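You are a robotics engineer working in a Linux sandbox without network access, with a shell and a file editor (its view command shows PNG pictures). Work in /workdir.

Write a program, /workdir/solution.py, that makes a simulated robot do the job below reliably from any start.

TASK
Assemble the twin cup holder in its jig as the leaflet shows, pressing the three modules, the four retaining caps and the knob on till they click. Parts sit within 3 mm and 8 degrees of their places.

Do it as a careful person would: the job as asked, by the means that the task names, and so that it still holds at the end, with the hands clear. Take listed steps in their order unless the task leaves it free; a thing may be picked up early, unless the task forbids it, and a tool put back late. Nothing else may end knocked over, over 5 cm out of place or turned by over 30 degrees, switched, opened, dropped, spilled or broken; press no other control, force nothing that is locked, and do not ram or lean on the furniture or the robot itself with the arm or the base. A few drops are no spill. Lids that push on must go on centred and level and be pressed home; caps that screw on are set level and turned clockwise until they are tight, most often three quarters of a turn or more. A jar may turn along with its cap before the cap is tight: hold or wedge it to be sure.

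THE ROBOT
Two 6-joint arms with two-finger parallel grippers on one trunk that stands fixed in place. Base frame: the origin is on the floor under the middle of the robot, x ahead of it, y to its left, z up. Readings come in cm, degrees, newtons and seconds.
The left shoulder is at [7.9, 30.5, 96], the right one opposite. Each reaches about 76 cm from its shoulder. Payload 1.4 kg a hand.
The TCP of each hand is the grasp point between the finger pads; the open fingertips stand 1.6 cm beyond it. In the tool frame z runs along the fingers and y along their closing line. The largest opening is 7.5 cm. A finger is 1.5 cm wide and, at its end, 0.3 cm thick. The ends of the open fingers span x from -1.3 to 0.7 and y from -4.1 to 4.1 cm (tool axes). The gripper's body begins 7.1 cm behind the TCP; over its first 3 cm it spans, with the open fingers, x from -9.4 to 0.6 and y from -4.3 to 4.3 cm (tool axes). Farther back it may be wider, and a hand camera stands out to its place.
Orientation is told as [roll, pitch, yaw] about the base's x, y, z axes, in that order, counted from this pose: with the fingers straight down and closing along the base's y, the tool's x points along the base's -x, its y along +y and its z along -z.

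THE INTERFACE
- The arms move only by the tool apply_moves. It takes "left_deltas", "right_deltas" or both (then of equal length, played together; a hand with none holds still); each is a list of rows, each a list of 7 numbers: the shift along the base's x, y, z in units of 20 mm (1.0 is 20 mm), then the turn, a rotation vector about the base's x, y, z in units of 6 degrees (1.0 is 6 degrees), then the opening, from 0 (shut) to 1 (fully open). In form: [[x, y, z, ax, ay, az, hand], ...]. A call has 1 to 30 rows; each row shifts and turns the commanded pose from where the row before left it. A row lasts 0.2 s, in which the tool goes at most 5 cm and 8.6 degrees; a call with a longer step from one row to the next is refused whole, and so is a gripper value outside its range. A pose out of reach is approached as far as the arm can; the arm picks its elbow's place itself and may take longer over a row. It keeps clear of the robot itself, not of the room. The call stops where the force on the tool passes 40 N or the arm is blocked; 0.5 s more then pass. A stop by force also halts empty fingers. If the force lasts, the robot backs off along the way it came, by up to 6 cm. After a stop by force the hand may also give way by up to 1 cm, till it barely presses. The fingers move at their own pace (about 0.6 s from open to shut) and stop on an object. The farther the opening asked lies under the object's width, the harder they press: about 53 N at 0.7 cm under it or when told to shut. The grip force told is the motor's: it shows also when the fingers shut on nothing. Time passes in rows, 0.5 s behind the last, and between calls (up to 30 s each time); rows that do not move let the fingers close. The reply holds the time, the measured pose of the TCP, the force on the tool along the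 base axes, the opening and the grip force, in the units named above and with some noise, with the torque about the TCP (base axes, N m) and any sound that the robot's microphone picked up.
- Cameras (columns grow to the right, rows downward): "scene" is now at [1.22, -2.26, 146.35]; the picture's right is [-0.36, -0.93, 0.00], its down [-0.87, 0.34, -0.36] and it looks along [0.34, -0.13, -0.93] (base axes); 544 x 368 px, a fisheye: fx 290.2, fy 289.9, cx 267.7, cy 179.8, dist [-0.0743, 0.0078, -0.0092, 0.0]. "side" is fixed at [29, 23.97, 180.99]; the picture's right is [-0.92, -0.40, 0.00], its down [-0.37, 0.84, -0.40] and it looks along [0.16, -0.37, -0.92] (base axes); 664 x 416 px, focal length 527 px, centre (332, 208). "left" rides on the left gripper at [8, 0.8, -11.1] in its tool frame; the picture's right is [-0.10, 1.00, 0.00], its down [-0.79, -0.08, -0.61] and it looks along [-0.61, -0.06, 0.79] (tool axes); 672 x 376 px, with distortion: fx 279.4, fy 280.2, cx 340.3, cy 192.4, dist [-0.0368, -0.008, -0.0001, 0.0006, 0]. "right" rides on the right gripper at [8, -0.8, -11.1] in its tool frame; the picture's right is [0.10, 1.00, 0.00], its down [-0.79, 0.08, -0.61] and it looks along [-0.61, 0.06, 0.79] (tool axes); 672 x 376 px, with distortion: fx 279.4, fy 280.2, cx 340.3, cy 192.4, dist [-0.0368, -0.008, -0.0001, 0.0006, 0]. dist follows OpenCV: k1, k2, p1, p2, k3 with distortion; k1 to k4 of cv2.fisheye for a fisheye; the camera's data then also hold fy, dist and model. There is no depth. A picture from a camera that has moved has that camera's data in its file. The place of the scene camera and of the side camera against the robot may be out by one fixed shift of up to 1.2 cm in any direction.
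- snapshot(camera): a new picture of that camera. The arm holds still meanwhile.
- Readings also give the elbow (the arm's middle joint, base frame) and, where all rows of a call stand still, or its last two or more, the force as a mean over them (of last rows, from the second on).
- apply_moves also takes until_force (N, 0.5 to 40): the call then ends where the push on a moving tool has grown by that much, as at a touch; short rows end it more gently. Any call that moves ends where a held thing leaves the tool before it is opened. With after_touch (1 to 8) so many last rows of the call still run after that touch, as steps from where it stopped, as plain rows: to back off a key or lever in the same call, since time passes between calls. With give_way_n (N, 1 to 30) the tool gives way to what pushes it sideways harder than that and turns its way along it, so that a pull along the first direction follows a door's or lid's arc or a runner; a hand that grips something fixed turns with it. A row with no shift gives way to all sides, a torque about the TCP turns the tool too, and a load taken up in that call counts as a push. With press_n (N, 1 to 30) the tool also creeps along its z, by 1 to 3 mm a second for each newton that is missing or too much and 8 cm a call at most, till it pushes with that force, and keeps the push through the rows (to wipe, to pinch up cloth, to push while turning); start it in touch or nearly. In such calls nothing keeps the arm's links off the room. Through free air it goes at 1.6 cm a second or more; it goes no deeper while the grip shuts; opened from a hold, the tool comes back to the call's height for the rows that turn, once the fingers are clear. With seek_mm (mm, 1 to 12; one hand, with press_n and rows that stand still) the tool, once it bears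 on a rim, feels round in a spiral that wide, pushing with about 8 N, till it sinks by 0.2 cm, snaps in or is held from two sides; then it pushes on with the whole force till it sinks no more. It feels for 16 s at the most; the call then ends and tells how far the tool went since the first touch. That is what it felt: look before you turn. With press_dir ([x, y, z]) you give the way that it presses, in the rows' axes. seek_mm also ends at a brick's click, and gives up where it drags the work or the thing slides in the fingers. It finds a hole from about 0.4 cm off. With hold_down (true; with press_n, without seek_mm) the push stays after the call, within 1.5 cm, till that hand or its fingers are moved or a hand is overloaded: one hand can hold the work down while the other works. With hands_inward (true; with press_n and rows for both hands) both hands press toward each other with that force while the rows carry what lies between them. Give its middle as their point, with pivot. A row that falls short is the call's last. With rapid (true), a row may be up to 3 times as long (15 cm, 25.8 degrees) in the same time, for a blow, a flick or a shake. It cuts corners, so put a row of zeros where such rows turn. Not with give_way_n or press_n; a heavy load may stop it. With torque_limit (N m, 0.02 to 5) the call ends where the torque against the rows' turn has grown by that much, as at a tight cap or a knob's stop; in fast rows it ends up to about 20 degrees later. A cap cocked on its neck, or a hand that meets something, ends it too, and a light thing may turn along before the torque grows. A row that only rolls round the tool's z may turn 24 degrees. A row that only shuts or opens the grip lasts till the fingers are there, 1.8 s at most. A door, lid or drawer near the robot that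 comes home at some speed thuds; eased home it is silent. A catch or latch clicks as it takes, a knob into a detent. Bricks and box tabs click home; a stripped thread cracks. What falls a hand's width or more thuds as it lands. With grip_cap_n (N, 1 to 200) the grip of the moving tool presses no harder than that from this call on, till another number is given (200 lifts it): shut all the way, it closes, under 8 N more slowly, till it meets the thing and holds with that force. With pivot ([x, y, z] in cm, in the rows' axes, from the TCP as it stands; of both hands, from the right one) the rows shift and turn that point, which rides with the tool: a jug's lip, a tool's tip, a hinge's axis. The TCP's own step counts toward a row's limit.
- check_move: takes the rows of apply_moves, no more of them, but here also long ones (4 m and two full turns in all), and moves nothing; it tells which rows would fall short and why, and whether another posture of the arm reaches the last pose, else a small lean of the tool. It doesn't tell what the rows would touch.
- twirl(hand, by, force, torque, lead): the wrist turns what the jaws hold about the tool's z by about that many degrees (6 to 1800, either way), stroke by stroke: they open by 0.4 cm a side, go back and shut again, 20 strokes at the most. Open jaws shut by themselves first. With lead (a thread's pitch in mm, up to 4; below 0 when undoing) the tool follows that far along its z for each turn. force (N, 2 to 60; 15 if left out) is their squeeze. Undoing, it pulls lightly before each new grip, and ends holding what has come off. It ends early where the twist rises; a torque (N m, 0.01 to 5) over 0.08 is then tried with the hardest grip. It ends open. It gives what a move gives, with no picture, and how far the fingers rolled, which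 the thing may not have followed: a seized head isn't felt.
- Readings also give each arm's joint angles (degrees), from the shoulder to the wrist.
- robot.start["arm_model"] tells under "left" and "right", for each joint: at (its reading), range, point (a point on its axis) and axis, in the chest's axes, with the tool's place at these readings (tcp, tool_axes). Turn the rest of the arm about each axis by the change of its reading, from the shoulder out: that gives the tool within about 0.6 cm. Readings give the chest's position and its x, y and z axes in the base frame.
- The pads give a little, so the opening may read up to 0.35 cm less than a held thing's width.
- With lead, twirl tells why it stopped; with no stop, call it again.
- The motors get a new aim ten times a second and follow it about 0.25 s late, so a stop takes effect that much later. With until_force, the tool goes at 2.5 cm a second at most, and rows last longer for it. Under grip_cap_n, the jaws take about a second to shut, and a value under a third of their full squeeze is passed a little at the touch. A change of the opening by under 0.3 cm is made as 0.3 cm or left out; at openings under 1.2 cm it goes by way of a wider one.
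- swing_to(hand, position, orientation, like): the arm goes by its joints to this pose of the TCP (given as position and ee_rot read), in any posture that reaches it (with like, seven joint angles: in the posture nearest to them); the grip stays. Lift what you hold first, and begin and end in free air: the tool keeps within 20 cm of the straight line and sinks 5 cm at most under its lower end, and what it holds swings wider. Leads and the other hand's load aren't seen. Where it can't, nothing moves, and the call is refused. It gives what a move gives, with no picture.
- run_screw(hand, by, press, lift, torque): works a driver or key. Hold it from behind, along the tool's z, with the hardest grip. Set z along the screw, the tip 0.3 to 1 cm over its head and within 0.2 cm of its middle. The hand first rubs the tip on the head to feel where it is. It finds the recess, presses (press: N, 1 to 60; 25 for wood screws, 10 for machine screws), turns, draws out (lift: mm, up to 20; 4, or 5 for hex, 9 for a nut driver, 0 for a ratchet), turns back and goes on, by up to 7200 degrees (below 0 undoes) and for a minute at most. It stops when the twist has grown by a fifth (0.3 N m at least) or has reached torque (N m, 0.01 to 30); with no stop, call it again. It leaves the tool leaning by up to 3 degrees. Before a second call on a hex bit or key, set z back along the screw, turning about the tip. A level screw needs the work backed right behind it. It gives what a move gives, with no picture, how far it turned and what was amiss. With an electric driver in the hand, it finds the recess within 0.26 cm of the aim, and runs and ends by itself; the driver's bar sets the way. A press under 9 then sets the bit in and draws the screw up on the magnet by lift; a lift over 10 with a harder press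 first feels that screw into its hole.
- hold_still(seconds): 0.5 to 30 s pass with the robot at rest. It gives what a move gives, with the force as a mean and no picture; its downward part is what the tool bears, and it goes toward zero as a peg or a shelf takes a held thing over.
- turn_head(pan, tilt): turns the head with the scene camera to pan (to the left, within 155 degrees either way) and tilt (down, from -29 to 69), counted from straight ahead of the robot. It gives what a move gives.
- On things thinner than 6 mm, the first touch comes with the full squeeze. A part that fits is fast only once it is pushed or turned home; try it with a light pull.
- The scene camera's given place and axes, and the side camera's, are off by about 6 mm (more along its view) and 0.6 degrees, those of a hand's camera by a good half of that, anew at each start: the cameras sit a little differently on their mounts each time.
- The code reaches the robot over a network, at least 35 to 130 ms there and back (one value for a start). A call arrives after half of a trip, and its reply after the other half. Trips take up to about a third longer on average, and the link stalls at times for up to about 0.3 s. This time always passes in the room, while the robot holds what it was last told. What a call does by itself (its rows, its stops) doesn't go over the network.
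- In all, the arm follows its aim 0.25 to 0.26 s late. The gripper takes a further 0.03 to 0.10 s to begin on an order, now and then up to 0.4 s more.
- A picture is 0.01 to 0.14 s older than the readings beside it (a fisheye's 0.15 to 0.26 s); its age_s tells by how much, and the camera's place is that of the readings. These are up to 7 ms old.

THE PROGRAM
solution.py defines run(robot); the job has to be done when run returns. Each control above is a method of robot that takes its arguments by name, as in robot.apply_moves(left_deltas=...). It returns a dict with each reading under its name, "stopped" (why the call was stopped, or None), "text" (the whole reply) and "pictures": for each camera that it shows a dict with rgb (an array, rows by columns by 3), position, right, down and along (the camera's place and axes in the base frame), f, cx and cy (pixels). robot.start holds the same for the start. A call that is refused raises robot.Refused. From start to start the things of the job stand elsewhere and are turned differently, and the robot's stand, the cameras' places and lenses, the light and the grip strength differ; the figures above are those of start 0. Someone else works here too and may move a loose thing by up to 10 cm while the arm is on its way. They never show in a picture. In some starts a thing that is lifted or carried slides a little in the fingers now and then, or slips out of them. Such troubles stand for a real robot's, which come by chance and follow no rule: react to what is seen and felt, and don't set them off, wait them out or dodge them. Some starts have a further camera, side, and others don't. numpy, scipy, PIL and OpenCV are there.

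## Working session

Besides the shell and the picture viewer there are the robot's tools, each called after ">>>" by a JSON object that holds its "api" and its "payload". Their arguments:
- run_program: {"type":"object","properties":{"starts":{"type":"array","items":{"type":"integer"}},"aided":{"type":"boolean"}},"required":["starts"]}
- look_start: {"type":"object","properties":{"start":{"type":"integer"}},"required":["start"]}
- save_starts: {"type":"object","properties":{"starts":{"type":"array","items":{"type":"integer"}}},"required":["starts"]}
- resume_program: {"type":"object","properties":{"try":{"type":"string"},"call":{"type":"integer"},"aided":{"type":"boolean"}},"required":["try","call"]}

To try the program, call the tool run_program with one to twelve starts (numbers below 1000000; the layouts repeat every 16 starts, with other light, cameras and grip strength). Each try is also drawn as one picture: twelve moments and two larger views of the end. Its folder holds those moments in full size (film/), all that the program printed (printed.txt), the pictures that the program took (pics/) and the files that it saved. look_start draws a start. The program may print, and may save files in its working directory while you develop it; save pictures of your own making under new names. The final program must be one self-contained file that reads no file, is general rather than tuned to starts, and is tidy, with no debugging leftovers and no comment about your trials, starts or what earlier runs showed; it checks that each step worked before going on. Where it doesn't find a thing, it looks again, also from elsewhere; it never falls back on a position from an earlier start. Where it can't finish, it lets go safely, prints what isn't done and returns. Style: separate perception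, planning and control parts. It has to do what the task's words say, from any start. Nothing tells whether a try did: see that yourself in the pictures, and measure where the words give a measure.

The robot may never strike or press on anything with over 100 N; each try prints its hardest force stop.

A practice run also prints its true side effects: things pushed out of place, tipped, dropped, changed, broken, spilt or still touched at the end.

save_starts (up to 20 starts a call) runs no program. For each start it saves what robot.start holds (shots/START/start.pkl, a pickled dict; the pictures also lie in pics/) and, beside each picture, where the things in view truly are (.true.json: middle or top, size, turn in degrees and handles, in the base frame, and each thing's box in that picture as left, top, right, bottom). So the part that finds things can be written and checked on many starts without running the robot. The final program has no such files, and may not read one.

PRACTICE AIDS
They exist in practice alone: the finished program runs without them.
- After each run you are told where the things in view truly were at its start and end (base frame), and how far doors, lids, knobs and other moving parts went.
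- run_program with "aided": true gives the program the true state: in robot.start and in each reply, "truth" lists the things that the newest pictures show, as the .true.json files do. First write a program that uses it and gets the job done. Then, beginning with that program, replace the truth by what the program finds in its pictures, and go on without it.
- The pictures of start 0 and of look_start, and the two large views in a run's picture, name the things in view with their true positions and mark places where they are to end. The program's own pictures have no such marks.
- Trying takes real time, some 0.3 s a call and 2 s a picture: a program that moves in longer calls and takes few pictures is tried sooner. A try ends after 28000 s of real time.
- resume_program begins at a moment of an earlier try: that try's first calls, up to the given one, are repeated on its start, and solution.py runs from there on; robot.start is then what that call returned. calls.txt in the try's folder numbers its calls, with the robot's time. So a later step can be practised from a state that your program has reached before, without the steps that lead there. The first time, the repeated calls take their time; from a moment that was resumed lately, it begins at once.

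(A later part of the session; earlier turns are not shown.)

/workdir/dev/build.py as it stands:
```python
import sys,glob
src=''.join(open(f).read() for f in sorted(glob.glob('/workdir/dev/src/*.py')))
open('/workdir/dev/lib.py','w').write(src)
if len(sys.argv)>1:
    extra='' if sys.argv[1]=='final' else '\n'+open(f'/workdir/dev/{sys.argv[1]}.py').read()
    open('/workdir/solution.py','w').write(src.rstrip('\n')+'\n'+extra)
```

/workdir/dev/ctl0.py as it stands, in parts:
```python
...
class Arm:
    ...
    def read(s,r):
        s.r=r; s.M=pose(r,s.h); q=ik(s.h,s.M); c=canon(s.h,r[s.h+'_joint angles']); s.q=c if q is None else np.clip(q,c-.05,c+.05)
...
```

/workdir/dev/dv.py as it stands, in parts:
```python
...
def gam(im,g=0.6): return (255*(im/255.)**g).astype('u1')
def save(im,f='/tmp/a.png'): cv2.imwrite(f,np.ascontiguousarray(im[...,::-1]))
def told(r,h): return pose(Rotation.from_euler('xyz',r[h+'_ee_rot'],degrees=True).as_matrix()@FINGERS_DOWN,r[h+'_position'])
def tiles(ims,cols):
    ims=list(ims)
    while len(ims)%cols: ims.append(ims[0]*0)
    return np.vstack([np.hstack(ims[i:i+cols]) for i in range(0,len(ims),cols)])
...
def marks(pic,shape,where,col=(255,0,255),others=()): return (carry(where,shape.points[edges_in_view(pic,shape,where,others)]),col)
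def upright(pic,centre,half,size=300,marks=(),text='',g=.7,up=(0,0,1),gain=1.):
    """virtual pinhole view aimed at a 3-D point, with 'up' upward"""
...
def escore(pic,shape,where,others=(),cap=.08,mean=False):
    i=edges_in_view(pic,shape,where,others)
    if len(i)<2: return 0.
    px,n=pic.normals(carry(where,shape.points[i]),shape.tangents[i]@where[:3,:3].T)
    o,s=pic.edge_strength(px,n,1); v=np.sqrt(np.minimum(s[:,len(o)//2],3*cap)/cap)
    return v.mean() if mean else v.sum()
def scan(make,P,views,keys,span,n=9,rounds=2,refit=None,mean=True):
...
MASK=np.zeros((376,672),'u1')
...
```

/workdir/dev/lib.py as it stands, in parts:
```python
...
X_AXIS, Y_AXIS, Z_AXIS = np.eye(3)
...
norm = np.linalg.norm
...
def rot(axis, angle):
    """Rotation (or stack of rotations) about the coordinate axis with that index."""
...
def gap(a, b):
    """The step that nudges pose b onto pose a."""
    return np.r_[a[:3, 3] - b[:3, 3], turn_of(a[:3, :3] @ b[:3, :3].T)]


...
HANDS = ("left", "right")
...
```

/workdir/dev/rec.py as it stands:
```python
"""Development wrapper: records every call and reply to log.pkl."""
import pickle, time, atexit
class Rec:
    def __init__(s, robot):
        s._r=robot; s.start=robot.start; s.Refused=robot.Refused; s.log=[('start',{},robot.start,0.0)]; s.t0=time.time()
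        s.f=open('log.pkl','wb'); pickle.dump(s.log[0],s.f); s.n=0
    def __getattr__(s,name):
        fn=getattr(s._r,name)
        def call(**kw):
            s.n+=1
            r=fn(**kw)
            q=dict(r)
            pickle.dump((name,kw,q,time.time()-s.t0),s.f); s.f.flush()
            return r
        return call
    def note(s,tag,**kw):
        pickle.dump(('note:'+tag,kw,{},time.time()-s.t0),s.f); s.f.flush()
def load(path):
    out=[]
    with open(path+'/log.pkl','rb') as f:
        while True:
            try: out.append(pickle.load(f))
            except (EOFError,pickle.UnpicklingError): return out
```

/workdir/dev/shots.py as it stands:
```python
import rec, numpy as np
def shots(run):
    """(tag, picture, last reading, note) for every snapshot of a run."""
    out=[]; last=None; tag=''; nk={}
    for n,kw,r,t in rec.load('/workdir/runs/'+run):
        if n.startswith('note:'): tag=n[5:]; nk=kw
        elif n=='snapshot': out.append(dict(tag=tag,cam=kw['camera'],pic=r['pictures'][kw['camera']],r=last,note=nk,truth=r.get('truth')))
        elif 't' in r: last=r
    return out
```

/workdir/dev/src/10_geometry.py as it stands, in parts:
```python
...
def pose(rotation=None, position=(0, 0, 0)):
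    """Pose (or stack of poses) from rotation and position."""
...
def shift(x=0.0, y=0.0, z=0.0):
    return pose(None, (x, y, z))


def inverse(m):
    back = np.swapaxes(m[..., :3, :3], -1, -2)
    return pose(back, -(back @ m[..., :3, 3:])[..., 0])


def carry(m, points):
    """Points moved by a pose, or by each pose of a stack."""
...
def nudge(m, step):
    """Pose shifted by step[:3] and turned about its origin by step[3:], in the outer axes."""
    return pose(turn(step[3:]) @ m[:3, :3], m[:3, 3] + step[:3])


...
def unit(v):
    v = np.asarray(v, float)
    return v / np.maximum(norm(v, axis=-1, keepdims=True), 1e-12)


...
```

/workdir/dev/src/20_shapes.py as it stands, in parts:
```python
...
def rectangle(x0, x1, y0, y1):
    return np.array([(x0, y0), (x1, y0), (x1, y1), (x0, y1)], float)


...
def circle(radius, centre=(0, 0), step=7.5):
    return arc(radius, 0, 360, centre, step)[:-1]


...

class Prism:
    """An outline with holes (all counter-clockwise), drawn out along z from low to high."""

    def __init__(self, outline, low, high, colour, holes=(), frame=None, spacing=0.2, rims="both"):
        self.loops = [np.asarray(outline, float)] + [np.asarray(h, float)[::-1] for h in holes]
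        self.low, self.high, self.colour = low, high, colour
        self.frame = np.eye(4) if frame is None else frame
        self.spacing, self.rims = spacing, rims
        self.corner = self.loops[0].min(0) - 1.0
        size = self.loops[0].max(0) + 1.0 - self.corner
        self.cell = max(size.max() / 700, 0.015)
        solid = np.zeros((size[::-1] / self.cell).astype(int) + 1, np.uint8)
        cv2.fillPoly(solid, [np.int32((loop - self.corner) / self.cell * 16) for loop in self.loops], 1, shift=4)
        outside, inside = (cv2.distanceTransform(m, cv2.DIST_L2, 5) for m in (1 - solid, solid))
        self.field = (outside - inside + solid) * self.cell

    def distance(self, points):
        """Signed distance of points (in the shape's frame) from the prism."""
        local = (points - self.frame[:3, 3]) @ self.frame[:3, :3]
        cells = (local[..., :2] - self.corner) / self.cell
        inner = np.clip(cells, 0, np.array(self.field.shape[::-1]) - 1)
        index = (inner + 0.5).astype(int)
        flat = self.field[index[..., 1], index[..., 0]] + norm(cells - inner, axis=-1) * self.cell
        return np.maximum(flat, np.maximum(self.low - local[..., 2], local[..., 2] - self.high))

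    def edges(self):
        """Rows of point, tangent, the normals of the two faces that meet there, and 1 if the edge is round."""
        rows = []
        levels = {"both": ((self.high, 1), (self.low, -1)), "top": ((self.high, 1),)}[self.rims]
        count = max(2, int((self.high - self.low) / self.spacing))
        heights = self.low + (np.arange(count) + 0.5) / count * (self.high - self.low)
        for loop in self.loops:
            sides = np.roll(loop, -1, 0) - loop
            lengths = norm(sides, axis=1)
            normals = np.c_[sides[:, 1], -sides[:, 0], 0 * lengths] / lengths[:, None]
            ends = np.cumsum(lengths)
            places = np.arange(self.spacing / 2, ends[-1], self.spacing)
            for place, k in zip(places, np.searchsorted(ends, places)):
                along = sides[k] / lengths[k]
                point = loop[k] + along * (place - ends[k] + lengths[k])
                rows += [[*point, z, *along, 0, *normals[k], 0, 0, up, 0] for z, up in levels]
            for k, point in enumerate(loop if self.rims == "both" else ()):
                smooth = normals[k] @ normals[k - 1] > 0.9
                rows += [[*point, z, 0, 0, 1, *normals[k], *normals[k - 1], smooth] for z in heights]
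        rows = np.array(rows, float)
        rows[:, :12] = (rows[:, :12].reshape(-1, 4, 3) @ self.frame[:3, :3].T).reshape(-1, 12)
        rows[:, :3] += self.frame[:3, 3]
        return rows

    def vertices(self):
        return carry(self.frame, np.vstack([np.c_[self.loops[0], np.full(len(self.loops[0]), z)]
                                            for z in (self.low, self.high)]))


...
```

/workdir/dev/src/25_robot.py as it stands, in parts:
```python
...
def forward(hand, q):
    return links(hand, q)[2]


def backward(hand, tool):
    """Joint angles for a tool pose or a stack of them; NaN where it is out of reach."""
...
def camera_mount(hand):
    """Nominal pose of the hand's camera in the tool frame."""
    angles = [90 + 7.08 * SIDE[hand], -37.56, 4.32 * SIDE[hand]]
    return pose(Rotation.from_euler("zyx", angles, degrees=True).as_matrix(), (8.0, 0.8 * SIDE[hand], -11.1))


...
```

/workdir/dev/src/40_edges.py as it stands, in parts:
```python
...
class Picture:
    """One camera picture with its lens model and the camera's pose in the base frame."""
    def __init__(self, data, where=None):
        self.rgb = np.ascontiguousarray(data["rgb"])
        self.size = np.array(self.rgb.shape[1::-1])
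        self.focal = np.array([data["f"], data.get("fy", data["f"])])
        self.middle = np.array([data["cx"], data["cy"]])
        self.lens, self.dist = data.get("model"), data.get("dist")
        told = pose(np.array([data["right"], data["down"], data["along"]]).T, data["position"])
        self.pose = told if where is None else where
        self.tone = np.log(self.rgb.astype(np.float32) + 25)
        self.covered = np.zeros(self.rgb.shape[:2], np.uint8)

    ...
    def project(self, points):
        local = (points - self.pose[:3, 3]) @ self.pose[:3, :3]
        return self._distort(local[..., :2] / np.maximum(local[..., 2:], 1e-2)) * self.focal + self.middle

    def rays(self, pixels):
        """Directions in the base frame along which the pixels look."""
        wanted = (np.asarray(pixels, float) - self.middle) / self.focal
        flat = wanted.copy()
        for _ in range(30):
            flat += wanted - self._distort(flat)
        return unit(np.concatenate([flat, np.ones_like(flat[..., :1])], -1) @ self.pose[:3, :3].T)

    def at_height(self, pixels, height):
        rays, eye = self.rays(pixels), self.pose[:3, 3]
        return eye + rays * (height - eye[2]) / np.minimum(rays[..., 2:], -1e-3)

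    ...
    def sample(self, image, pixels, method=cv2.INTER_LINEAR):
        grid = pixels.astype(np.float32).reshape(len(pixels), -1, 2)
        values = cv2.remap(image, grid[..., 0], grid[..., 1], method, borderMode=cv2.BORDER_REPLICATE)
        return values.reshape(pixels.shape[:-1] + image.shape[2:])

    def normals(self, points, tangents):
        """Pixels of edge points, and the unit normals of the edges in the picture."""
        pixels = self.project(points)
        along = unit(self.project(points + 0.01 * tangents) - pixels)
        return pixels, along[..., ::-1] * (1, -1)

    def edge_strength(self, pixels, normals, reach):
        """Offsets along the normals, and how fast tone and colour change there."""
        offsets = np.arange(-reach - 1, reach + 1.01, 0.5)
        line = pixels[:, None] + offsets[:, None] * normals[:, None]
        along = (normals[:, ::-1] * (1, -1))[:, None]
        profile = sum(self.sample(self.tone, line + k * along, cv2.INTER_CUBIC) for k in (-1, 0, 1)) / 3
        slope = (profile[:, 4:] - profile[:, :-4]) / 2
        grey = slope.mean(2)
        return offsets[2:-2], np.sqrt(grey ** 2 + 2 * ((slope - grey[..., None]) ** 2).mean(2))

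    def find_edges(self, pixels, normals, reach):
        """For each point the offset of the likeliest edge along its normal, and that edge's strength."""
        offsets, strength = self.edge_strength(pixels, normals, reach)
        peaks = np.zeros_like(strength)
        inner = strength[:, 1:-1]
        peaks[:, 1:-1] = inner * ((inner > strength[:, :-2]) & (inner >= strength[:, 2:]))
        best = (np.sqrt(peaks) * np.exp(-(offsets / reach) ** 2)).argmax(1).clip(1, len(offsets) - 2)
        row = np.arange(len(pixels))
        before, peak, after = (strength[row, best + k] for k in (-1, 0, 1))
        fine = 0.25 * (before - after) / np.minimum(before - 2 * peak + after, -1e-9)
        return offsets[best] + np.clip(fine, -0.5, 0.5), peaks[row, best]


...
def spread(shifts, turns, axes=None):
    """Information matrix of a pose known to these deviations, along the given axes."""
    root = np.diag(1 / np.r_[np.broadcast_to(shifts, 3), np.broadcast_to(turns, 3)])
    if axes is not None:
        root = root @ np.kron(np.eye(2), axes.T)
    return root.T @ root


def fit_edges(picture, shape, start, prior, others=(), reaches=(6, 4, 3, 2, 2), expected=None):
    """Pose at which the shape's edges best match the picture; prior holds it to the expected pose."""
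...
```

View /tmp/a.png

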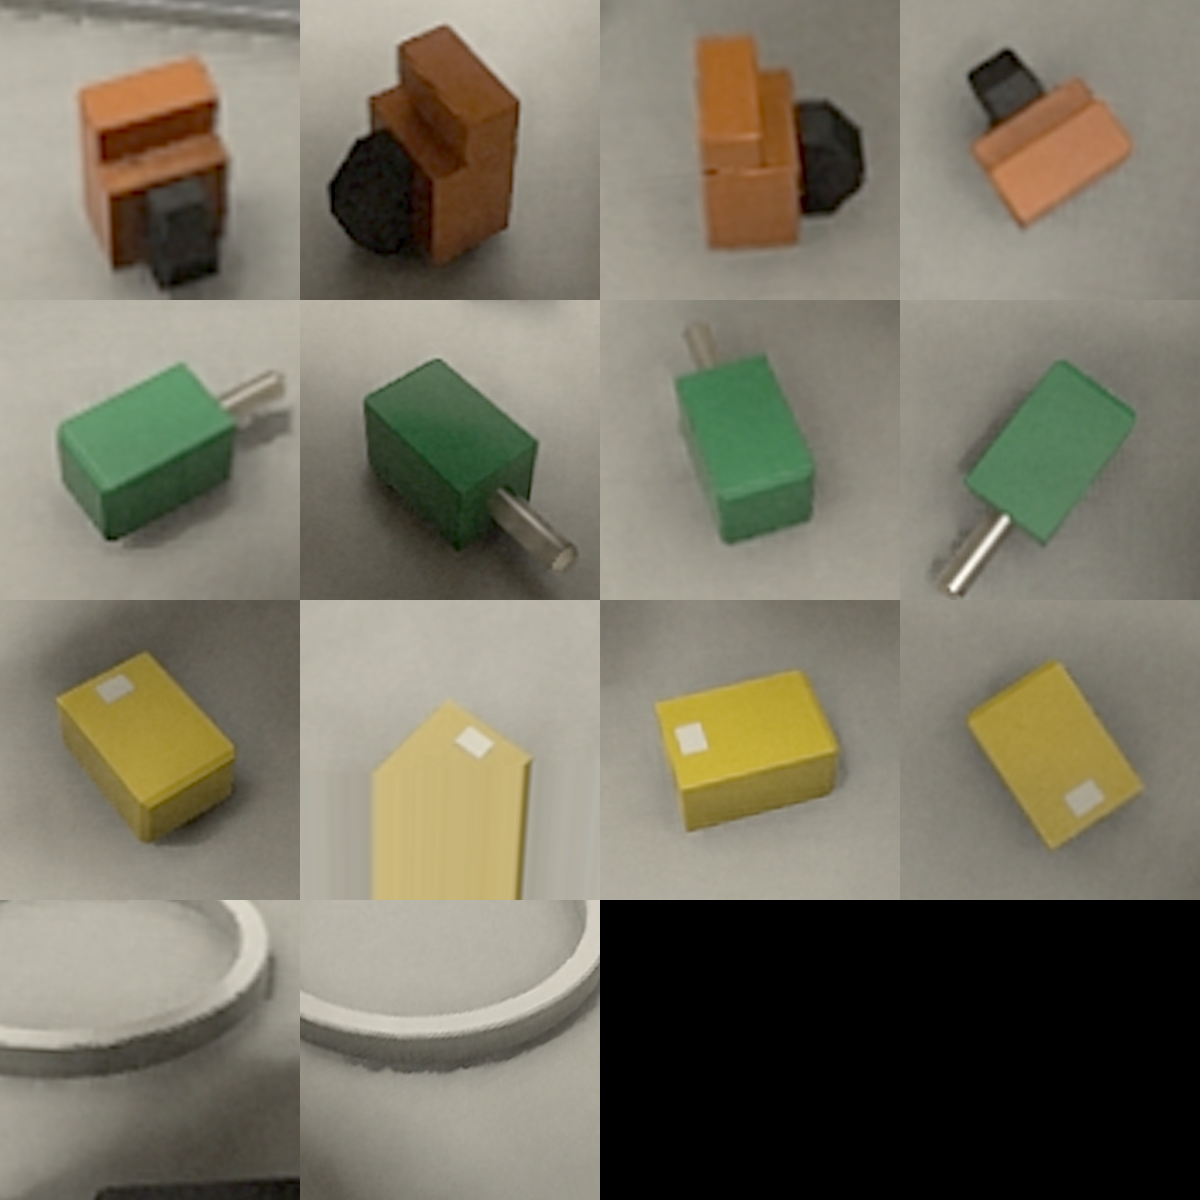

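```bash
cd /workdir/dev; python - <<'EOF'
s=open('src/20_shapes.py').read()
head=s[:s.index('class Prism:')]
open('src/20_shapes.py','w').write(head+'''class Prism:
    """An outline with holes (all counter-clockwise), drawn out along z from low to high.

    Its lower rim may be bevelled. The frame places it in the shape that it belongs to.
    """

    def __init__(self, outline, low, high, colour, holes=(), frame=None, bevel=0.0, spacing=0.2):
        self.loops = [np.asarray(outline, float)] + [np.asarray(h, float)[::-1] for h in holes]
        self.low, self.high, self.colour, self.bevel, self.spacing = low, high, colour, bevel, spacing
        self.frame = np.eye(4) if frame is None else frame
        self.corner = self.loops[0].min(0) - 1.0
        size = self.loops[0].max(0) + 1.0 - self.corner
        self.cell = max(size.max() / 900, 0.015)
        solid = np.zeros((size[::-1] / self.cell).astype(int) + 1, np.uint8)
        cv2.fillPoly(solid, [np.int32((loop - self.corner) / self.cell * 16) for loop in self.loops], 1, shift=4)
        outside, inside = (cv2.distanceTransform(m, cv2.DIST_L2, 5) for m in (1 - solid, solid))
        self.field = (outside - inside + solid) * self.cell

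    def _flat_distance(self, places):
        cells = (places - self.corner) / self.cell
        inner = np.clip(cells, 0, np.array(self.field.shape[::-1]) - 1)
        index = (inner + 0.5).astype(int)
        return self.field[index[..., 1], index[..., 0]] + norm(cells - inner, axis=-1) * self.cell

    def distance(self, points):
        """Signed distance of points (in the shape's frame) from the prism."""
        local = (points - self.frame[:3, 3]) @ self.frame[:3, :3]
        flat, below = self._flat_distance(local[..., :2]), self.low - local[..., 2]
        found = np.maximum(flat, np.maximum(below, local[..., 2] - self.high))
        return np.maximum(found, (flat + below + self.bevel) * 0.707) if self.bevel else found

    def _rim(self):
        """Points along the outline and the holes, with the direction and the outward normal there."""
        for loop in self.loops:
            sides = np.roll(loop, -1, 0) - loop
            ends = np.cumsum(norm(sides, axis=1))
            places = np.arange(self.spacing / 2, ends[-1], self.spacing)
            for place, k in zip(places, np.searchsorted(ends, places)):
                along = unit(np.r_[sides[k], 0])
                yield np.r_[loop[k] + sides[k], 0] - along * (ends[k] - place), along, np.cross(along, Z_AXIS)

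    def _heights(self):
        low = self.low + self.bevel
        count = max(1, round((self.high - low) / self.spacing))
        return low + (np.arange(count) + 0.5) / count * (self.high - low)

    def _placed(self, rows, vectors):
        rows = np.array(rows, float)
        rows[:, :3 * vectors] = (rows[:, :3 * vectors].reshape(-1, 3) @ self.frame[:3, :3].T).reshape(len(rows), -1)
        rows[:, :3] += self.frame[:3, 3]
        return rows

    def edges(self):
        """Rows of point, tangent, the normals of the two faces that meet there, and 1 if the edge is round."""
        rows = []
        for point, along, out in self._rim():
            under = unit(out - Z_AXIS) if self.bevel else -Z_AXIS
            rows.append(np.r_[point + self.high * Z_AXIS, along, out, Z_AXIS, 0])
            rows.append(np.r_[point + (self.low + self.bevel) * Z_AXIS, along, out, under, 0])
            if self.bevel:
                rows.append(np.r_[point + self.low * Z_AXIS - self.bevel * out, along, under, -Z_AXIS, 0])
        for loop in self.loops:
            outs = np.cross(unit(np.c_[np.roll(loop, -1, 0) - loop, np.zeros(len(loop))]), Z_AXIS)
            for k, point in enumerate(loop):
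                smooth = outs[k] @ outs[k - 1] > 0.8
                rows += [np.r_[point, z, Z_AXIS, outs[k], outs[k - 1], smooth] for z in self._heights()]
        return self._placed(rows, 4)

    def skin(self):
        """Rows of point and normal, spread over the faces."""
        rows = [np.r_[point + z * Z_AXIS, out] for point, _, out in self._rim() for z in self._heights()]
        low, high = self.loops[0].min(0), self.loops[0].max(0)
        lines = [np.linspace(a, b, 2 * max(1, round((b - a) / self.spacing)) + 1)[1::2] for a, b in zip(low, high)]
        grid = np.stack(np.meshgrid(*lines), -1).reshape(-1, 2)
        rows += [[*place, z, 0, 0, up] for place in grid[self._flat_distance(grid) < -0.05]
                 for z, up in ((self.high, 1), (self.low, -1))]
        return self._placed(rows, 2)

    def vertices(self):
        return carry(self.frame, np.vstack([np.c_[self.loops[0], np.full(len(self.loops[0]), z)]
                                            for z in (self.low, self.high)]))


class Shape:
    """A rigid body made of prisms, with the edges and the coloured skin that a camera can see of it."""

    def __init__(self, *prisms):
        self.prisms = prisms
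        self.vertices = np.vstack([p.vertices() for p in prisms])
        self.centre = (self.vertices.min(0) + self.vertices.max(0)) / 2
        self.radius = norm(self.vertices - self.centre, axis=1).max()
        rows = np.vstack([p.edges() for p in prisms])
        # Edges that lie within the body or in a flat part of its skin don't show.
        first, second = rows[:, 6:9], rows[:, 9:12]
        probes = [rows[:, :3] + 0.06 * unit(v) for v in (first + second, first - second, second - first)]
        buried = np.array([self.distance(p) < 0 for p in probes])
        sharp = (first * second).sum(1) < 0.5
        rows = rows[~buried[0] & ((buried[1] == buried[2]) | ~sharp)]
        self.points, self.tangents = rows[:, :3], rows[:, 3:6]
        self.normals, self.round = rows[:, 6:12].reshape(-1, 2, 3), rows[:, 12] > 0
        skins = [p.skin() for p in prisms]
        rows, colours = np.vstack(skins), np.repeat([p.colour for p in prisms], [len(s) for s in skins])
        outer = self.distance(rows[:, :3] + 0.04 * rows[:, 3:]) > 0.02
        self.skin, self.skin_normals, self.colours = rows[outer, :3], rows[outer, 3:], colours[outer]

'''+s[s.index('    def distance(self, points):\n        return np.min'):])
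EOF
python build.py; cat > t.py <<'EOF'
from dv import *
S=shots('005_start0'); off=np.array([-.2,-.8,.7,5.2,.97,2.68])
def blob(pic,kind,near):
    hsv=cv2.cvtColor(pic.rgb,cv2.COLOR_RGB2HSV).astype(int); h,s,v=hsv.transpose(2,0,1)
    m={'finger':(h<17)&(s>130),'dimmer':(h>50)&(h<90)&(s>90),'lamp':(h>19)&(h<34)&(s>130),'charger':v<45}[kind]&(MASK==0)
    n,l,st,c=cv2.connectedComponentsWithStats(m.astype('u1')); u=pic.project(np.array(near,float))
    k=min([i for i in range(1,n) if st[i,4]>100],key=lambda i:norm(c[i]-u)); return pic.at_height(c[k],near[2])
SIDEWAYS=pose(rot(0,90))
def finger(p):
    return Shape(Prism([(-p['b'],0),(p['b'],0),(p['b'],p['h']),(p['t'],p['h']),(p['t'],2.88),(-p['b'],2.88)],-.9,.9,'orange',frame=SIDEWAYS),
      Prism(circle(p['r'],(p['x'],p['z']),30),-p['w'],p['w'],'black',frame=SIDEWAYS))
def dimmer(p): return Shape(Prism(rectangle(-.9,.9,-.9,.9),0,p['h'],'green',bevel=p['b']),Prism(circle(p['r']),p['h'],4.6,'metal'))
def lamp(p): return Shape(Prism(rectangle(-.7,.7,-1,1),0,p['h'],'yellow',bevel=p['b']),Prism(rectangle(-.72,.72,-p['w'],p['w']),p['z0'],p['z1'],'white'))
J=dict(finger=(finger,dict(b=.66,h=2.05,t=.2,r=.9,x=.75,z=1.05,w=.38),(38.9,-21.6,75.4),pose(),(0,0,1.4)),
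 dimmer=(dimmer,dict(h=2.85,b=.1,r=.25),(38.2,-29.1,74.9),pose(rot(1,90)),(0,0,1.42)),
 lamp=(lamp,dict(h=2.88,b=.1,w=.25,z0=2.2,z1=2.65),(47.7,-41.3,74.7),pose(rot(1,90)),(0,0,1.42)))
ims=[]
for kind,(make,P,near,base,mid) in J.items():
    sh=make(P); V=[]
    for s in S:
        if s['tag']!=kind: continue
        pic=Picture(s['pic'],forward('right',backward('right',told(s['r'],'right'))+off)@camera_mount('right')); pic.covered=MASK
        c=blob(pic,kind,near)
        f=max((fit_edges(pic,sh,pose(rot(2,y),c)@base@shift(*-np.array(mid)),spread([.5,.5,.5],[1,1,10])) for y in range(0,360,15)),key=lambda f:f.support*f.count)
        if f.count>60 and f.support>.5: V.append((pic,f.pose))
    def refit(sh,V): return [(p,fit_edges(p,sh,w,spread([.5,.5,.5],[1,1,10]),reaches=(3,2,2)).pose) for p,w in V]
    P,V=scan(make,P,V,list(P),.1,rounds=3,refit=refit,n=7); sh=make(P)
    for p,w in V:
        f=fit_edges(p,sh,w,spread([.5,.5,.5],[1,1,10]),reaches=(3,2,2)); print(kind,round(f.support,2),f.count,carry(f.pose,mid),np.sqrt(np.diag(np.linalg.inv(f.information+1e-6*np.eye(6)))))
        ims.append(upright(p,carry(w,sh.centre),2.5,300,[marks(p,sh,f.pose)]))
save(tiles(ims,4))
EOF
time python t.py
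```

```text
{'b': 0.655, 'h': 2.06, 't': 0.146, 'r': 0.937, 'x': 0.761, 'z': 1.014, 'w': 0.389}
{'b': 0.651, 'h': 2.054, 't': 0.138, 'r': 0.926, 'x': 0.763, 'z': 1.039, 'w': 0.391}
{'b': 0.648, 'h': 2.059, 't': 0.143, 'r': 0.923, 'x': 0.754, 'z': 1.033, 'w': 0.393}
finger 0.92 134 [ 37.19 -21.3   75.25] [0.09 0.02 0.14 0.51 0.98 0.65]
finger 0.75 126 [ 36.87 -21.44  75.71] [0.02 0.04 0.06 0.67 0.44 0.49]
finger 0.93 116 [ 37.08 -21.84  75.44] [0.05 0.12 0.17 0.73 0.69 0.69]
finger 0.93 126 [ 36.96 -21.52  76.14] [0.02 0.01 0.14 0.37 0.39 0.42]
{'h': 2.853, 'b': 0.041, 'r': 0.158}
{'h': 2.848, 'b': 0.017, 'r': 0.112}
{'h': 2.838, 'b': 0.008, 'r': 0.09}
dimmer 0.94 129 [ 35.25 -28.4   75.03] [0.07 0.02 0.1  0.68 0.73 0.48]
dimmer 0.85 126 [ 35.07 -28.12  75.14] [0.01 0.03 0.04 0.51 0.43 0.31]
dimmer 0.92 136 [ 35.32 -28.81  75.09] [0.03 0.07 0.11 0.62 0.59 0.31]
dimmer 0.91 123 [ 35.08 -28.37  75.69] [0.02 0.01 0.1  0.64 0.74 0.26]
{'h': 2.878, 'b': 0.107, 'w': 0.167, 'z0': 2.133, 'z1': 2.583}
{'h': 2.87, 'b': 0.108, 'w': 0.142, 'z0': 2.1, 'z1': 2.55}
{'h': 2.863, 'b': 0.107, 'w': 0.119, 'z0': 2.131, 'z1': 2.581}
lamp 0.94 119 [ 45.44 -41.09  75.33] [0.03 0.01 0.05 0.45 0.48 0.29]
lamp 0.82 112 [ 45.53 -41.37  75.25] [0.02 0.03 0.05 0.6  0.57 0.41]
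lamp 0.79 95 [ 45.31 -41.15  75.35] [0.02 0.01 0.09 1.1  1.29 0.4 ]
real	0m8.359s
user	0m8.394s
sys	0m0.100s
```

View /tmp/a.png

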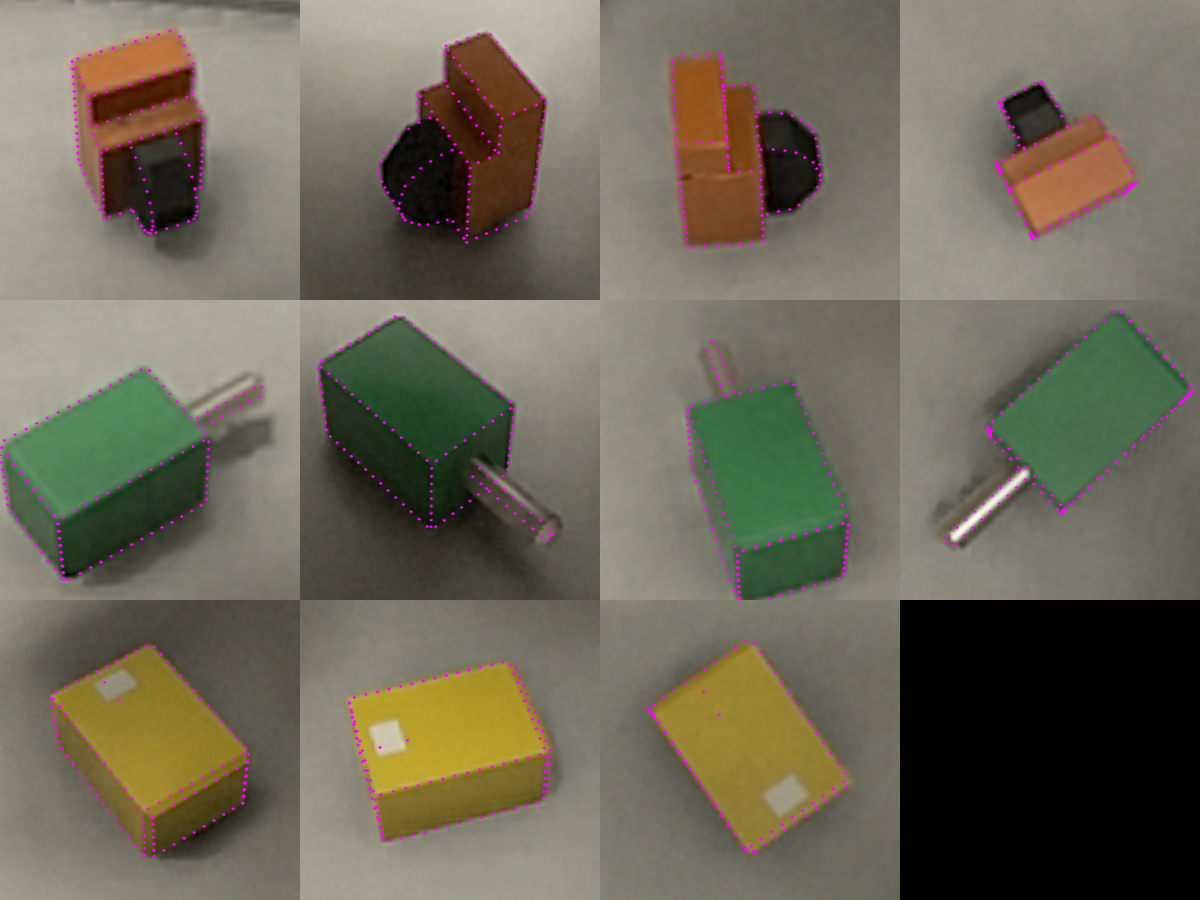

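```bash
cd /workdir/dev; cat > t.py <<'EOF'
from dv import *
ims=[]
def fm(w):
    P=[]
    for s in (-1,1):
        P+=[(.65,s*w/2,z) for z in np.arange(-6,1.61,.4)]+[(x,s*w/2,1.6) for x in (.3,-.1,-.5)]+[(x,s*w/2,z) for x,z in [(-1.76,.32),(-2.77,-.62),(-3.8,-1.47),(-4.8,-2.17),(-5.75,-2.68),(-7.7,-3.34),(-9.4,-3.6)]]
    return np.array(P)
def view(pic,w):
    im=cv2.resize(gam(pic.rgb,.55)[125:376,110:570],None,fx=1.5,fy=1.5,interpolation=cv2.INTER_CUBIC)
    for u in (pic.project(fm(w))-(110,125)+.5)*1.5-.5: cv2.circle(im,(int(u[0]*8),int(u[1]*8)),8,(255,0,255),-1,cv2.LINE_AA,3)
    return im[::-1,::-1]
for st,h in ((1,'left'),(2,'right')):
    r=pickle.load(open(f'/workdir/shots/{st}/start.pkl','rb')); d=r['pictures'][h]
    p=Picture(d); print(gap(inverse(told(r,h))@p.pose,camera_mount(h)),p.focal,p.middle); ims.append(view(Picture(d,camera_mount(h)),7.5))
S=shots('005_start0')
for i in (49,51,52,53): print(S[i]['r']['right_width']); ims.append(view(Picture(S[i]['pic'],camera_mount('right')),S[i]['r']['right_width']))
save(tiles(ims,2))
EOF
time python t.py
```

```text
[ 0.07 -0.08 -0.05 -0.01 -0.06 -0.09] [279.4 280.2] [340.3 192.4]
[0.12 0.04 0.02 0.03 0.06 0.05] [279.4 280.2] [340.3 192.4]
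7.5
3.81
1.89
0.0
real	0m0.422s
user	0m0.545s
sys	0m0.074s
```

View /tmp/a.png

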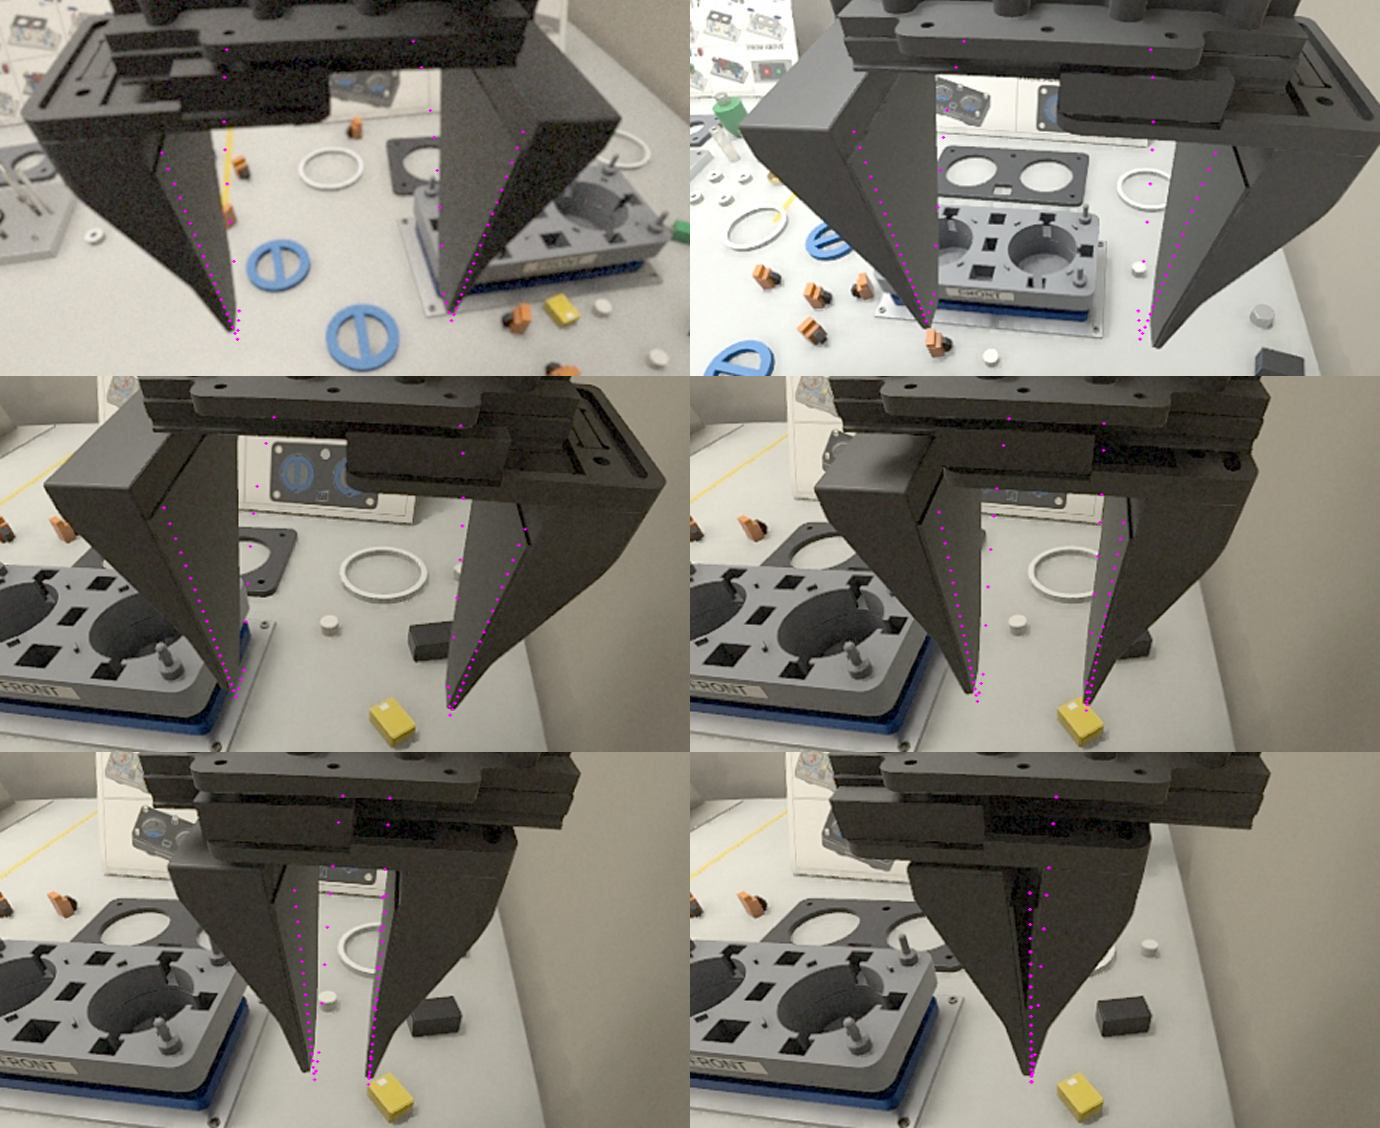

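```bash
cd /workdir/dev; python - <<'EOF'
s=open('src/40_edges.py').read()
s=s.replace('''        self.tone = np.log(self.rgb.astype(np.float32) + 25)
''','''        self.tone = self.rgb.astype(np.float32)
''')
s=s.replace('''        """Offsets along the normals, and how fast tone and colour change there."""''','''        """Offsets along the normals, how fast tone and colour change there, and the brightness there."""''')
s=s.replace('''        return offsets[2:-2], np.sqrt(grey ** 2 + 2 * ((slope - grey[..., None]) ** 2).mean(2))
''','''        change = np.sqrt(grey ** 2 + 2 * ((slope - grey[..., None]) ** 2).mean(2))
        return offsets[2:-2], change, profile[:, 2:-2].mean(2) + 25
''')
s=s.replace('''        offsets, strength = self.edge_strength(pixels, normals, reach)
        peaks = np.zeros_like(strength)
        inner = strength[:, 1:-1]
        peaks[:, 1:-1] = inner * ((inner > strength[:, :-2]) & (inner >= strength[:, 2:]))
''','''        offsets, change, level = self.edge_strength(pixels, normals, reach)
        peaks = np.zeros_like(change)
        inner = change[:, 1:-1]
        peaks[:, 1:-1] = inner / level[:, 1:-1] * ((inner > change[:, :-2]) & (inner >= change[:, 2:]))
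''')
s=s.replace("(strength[row, best + k] for k in (-1, 0, 1))","(change[row, best + k] for k in (-1, 0, 1))")
open('src/40_edges.py','w').write(s)
s=open('dv.py').read()
s=s.replace("o,s=pic.edge_strength(px,n,1); v=np.sqrt(np.minimum(s[:,len(o)//2],3*cap)/cap)","o,s,l=pic.edge_strength(px,n,1); v=np.sqrt(np.minimum(s[:,len(o)//2]/l.mean(1),3*cap)/cap)")
open('dv.py','w').write(s)
EOF
python build.py; cat > fing.py <<'EOF'
from dv import *
from scipy.optimize import least_squares
S=shots('005_start0'); S6=shots('006_start0')
p=Picture(S[49]['pic'],camera_mount('right'))
for u in [(415,164),(485,234),(540,302),(269,154),(167,248),(127,306)]:
    r=p.rays(np.array(u,float)); e=p.pose[:3,3]; print(e+r*(.65-e[0])/r[0])
obs=[(S[i]['pic'],'right',S[i]['r']['right_width'],0) for i in range(49,54)]+[(S6[i]['pic'],'left',S6[i]['r']['left_width'],1) for i in range(5) if S6[i]['cam']=='left']
for st in range(16):
    r=pickle.load(open(f'/workdir/shots/{st}/start.pkl','rb'))
    for h in HANDS: obs.append((r['pictures'][h],h,7.5,(HANDS[::-1].index(h)) if st==0 else 2*st+HANDS.index(h)))
obs=[(Picture(d),h,w,k) for d,h,w,k in obs]
ZO=np.array([1.5,.5,-.5,-1.5,-2.5,-3.5,-4.5,-5.5]); ZI=np.array([1.5,.9,.32,-.62,-1.47,-2.17])
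v0=np.r_[np.interp(ZO,[-5.7,-3.2,1.6],[2.9,2.3,.2]),[-.6,-1.2,-1.76,-2.77,-3.8,-4.8],[0,.05,.1,.15,.2,.3],np.zeros(32*6)]
def model(v,w):
    O=np.c_[np.full(8,.65),v[:8],ZO]; I=np.c_[v[8:14],v[14:20],ZI]; P=[];T=[]
    for s in (1,-1):
        for L in (O,I):
            L=(L+[0,w/2,0])*[1,s,1]
            for a,b in zip(L,L[1:]):
                for t in (.125,.375,.625,.875): P.append(a+(b-a)*t); T.append(unit(b-a))
    return np.array(P),np.array(T)
inner=np.tile(np.r_[np.zeros(28),np.ones(20)],2)>0
def setp(v,o): p,h,w,k=o; p.pose=nudge(camera_mount(h),v[20+6*k:][:6]); return p
def dark_edges(p,px,n,P,reach,sgn):
    off=np.arange(-reach-1,reach+1.01,.5); g=p.tone.mean(2); al=n[:,::-1]*(1,-1)
    pr=sum(p.sample(g,px[:,None]+off[:,None]*n[:,None]+k*al[:,None],cv2.INTER_CUBIC) for k in (-1,0,1))/3
    sl=(pr[:,4:]-pr[:,:-4])/2*sgn[:,None]; off=off[2:-2]; b=(sl*np.exp(-.5*(off/reach)**2)).argmax(1).clip(1,len(off)-2); i=np.arange(len(b)); l,c,r=sl[i,b-1],sl[i,b],sl[i,b+1]
    return off[b]+np.clip(.25*(l-r)/np.minimum(l-2*c+r,-1e-9),-.5,.5),c
v=v0.copy()
for reach in (16,10,6,3,2):
    D=[]
    for o in obs:
        p=setp(v,o); P,T=model(v,o[2]); px,n=p.normals(P,T); out=np.sign(P[:,1]+1e-9*np.repeat([1,-1],48))*np.where(inner,-1,1)
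        out=np.repeat([1,-1],48)*np.where(inner,-1,1); sgn=np.sign(((p.project(P+.01*out[:,None]*Y_AXIS)-px)*n).sum(1))
        d,c=dark_edges(p,px,n,P,reach,sgn); ok=(c>6)&~(inner&(o[2]<1)); D.append((ok,px+d[:,None]*n,n))
    def res(v,raw=False):
        M={}; r=[]
        for o,(ok,t,n) in zip(obs,D):
            if o[2] not in M: M[o[2]]=model(v,o[2])[0]
            r.append(((setp(v,o).project(M[o[2]])-t)*n).sum(1)[ok])
        if raw: return r
        x=np.concatenate(r)/.3; s=reach/2
        return np.r_[np.sign(x)*s*np.sqrt(np.log1p((x/s)**2)),(v[20:].reshape(-1,6)/[.2,.2,.2,.25,.25,.25]).ravel(),(v[:20]-v0[:20])/.3]
    from scipy.sparse import lil_matrix
    n=sum(d[0].sum() for d in D); J=lil_matrix((n+192+20,212)); J[:n,:20]=1; a=0
    for o,d in zip(obs,D): J[a:a+d[0].sum(),20+6*o[3]:26+6*o[3]]=1; a+=d[0].sum()
    for k in range(192): J[n+k,20+k]=1
    for k in range(20): J[n+192+k,k]=1
    v=least_squares(res,v,jac_sparsity=J,max_nfev=12).x; print(reach,np.median(np.abs(np.concatenate(res(v,True)))))
print(v[:8],v[8:14],v[14:20]); d=v[20:].reshape(-1,6); print(d[:2],d.mean(0),d.std(0),np.abs(d).max(0)); print([round(float(np.median(np.abs(r))),2) for r in res(v,True)])
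R=np.full((len(obs),96),np.nan)
for i,(r,dd) in enumerate(zip(res(v,True),D)): R[i,dd[0]]=r
print(np.nanmedian(R,0).reshape(2,-1)[:,::2])
pickle.dump(v,open('fing.pkl','wb'))
EOF
time python fing.py
```

```text
[0.65 3.85 1.35]
[ 0.65  5.63 -3.51]
[ 0.65  6.28 -6.42]
[ 0.65 -3.67  1.11]
[ 0.65 -5.7  -5.2 ]
[ 0.65 -5.83 -7.25]
16 0.40695700044429006
10 0.18904843962729326
6 0.12688459543858388
3 0.09319447696821967
2 0.0803105994983192
[0.31 0.49 0.65 0.96 1.4  1.81 2.23 2.54] [-0.67 -1.21 -1.72 -2.62 -3.38 -4.02] [0.   0.   0.   0.07 0.12 0.16]
[[ 0.09 -0.17  0.39  0.03 -0.05 -0.15]
 [ 0.08  0.1   0.68 -0.15  0.03  0.48]] [ 0.08  0.01  0.2  -0.07  0.12 -0.01] [0.25 0.21 0.3  0.19 0.19 0.16] [0.58 0.56 0.71 0.55 0.45 0.48]
[0.08, 0.11, 0.1, 0.15, 2.05, 0.08, 0.08, 0.09, 0.09, 0.1, 0.09, 0.07, 0.11, 0.07, 0.1, 0.07, 0.12, 0.07, 0.06, 0.06, 0.08, 0.08, 0.07, 0.06, 0.07, 0.05, 0.08, 0.09, 0.07, 0.09, 0.06, 0.05, 0.06, 0.08, 0.05, 0.09, 0.08, 0.08, 0.07, 0.15, 0.08, 0.1]
[[ 0.    0.04 -0.02 -0.17  0.01  0.38 -0.17 -0.04  0.01  0.03 -0.02  0.04  0.04  0.41 -0.01  0.03 -0.    0.05 -0.    0.01 -0.02 -0.   -0.01  0.01]
 [ 0.05 -0.01 -0.02  0.08 -0.1  -0.38  0.12  0.03 -0.03 -0.01 -0.01  0.03 -0.03  0.43  0.   -0.01 -0.01  0.01  0.01  0.01  0.02 -0.05  0.    0.02]]
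real	0m12.058s
user	0m11.926s
sys	0m0.240s
```

```bash
cd /workdir/dev
cat > t.py <<'EOF'
from dv import *
S=shots('005_start0'); S6=shots('006_start0'); off=np.array([-.2,-.8,.7,5.2,.97,2.68])
def P(s): return Picture(s['pic'],forward('right',backward('right',told(s['r'],'right'))+off)@camera_mount('right'))
a=tiles([gam(S6[6]['pic']['rgb'][::-1,::-1]),gam(S6[8]['pic']['rgb'][::-1,::-1])],2)
b=tiles([upright(P(S[i]),[33.6,-35.5,74.8],3.2,336) for i in (39,40,41,42)],4)
save(np.vstack([a,b]))
EOF
time python t.py
```

```text
real	0m0.543s
user	0m0.575s
sys	0m0.082s
```

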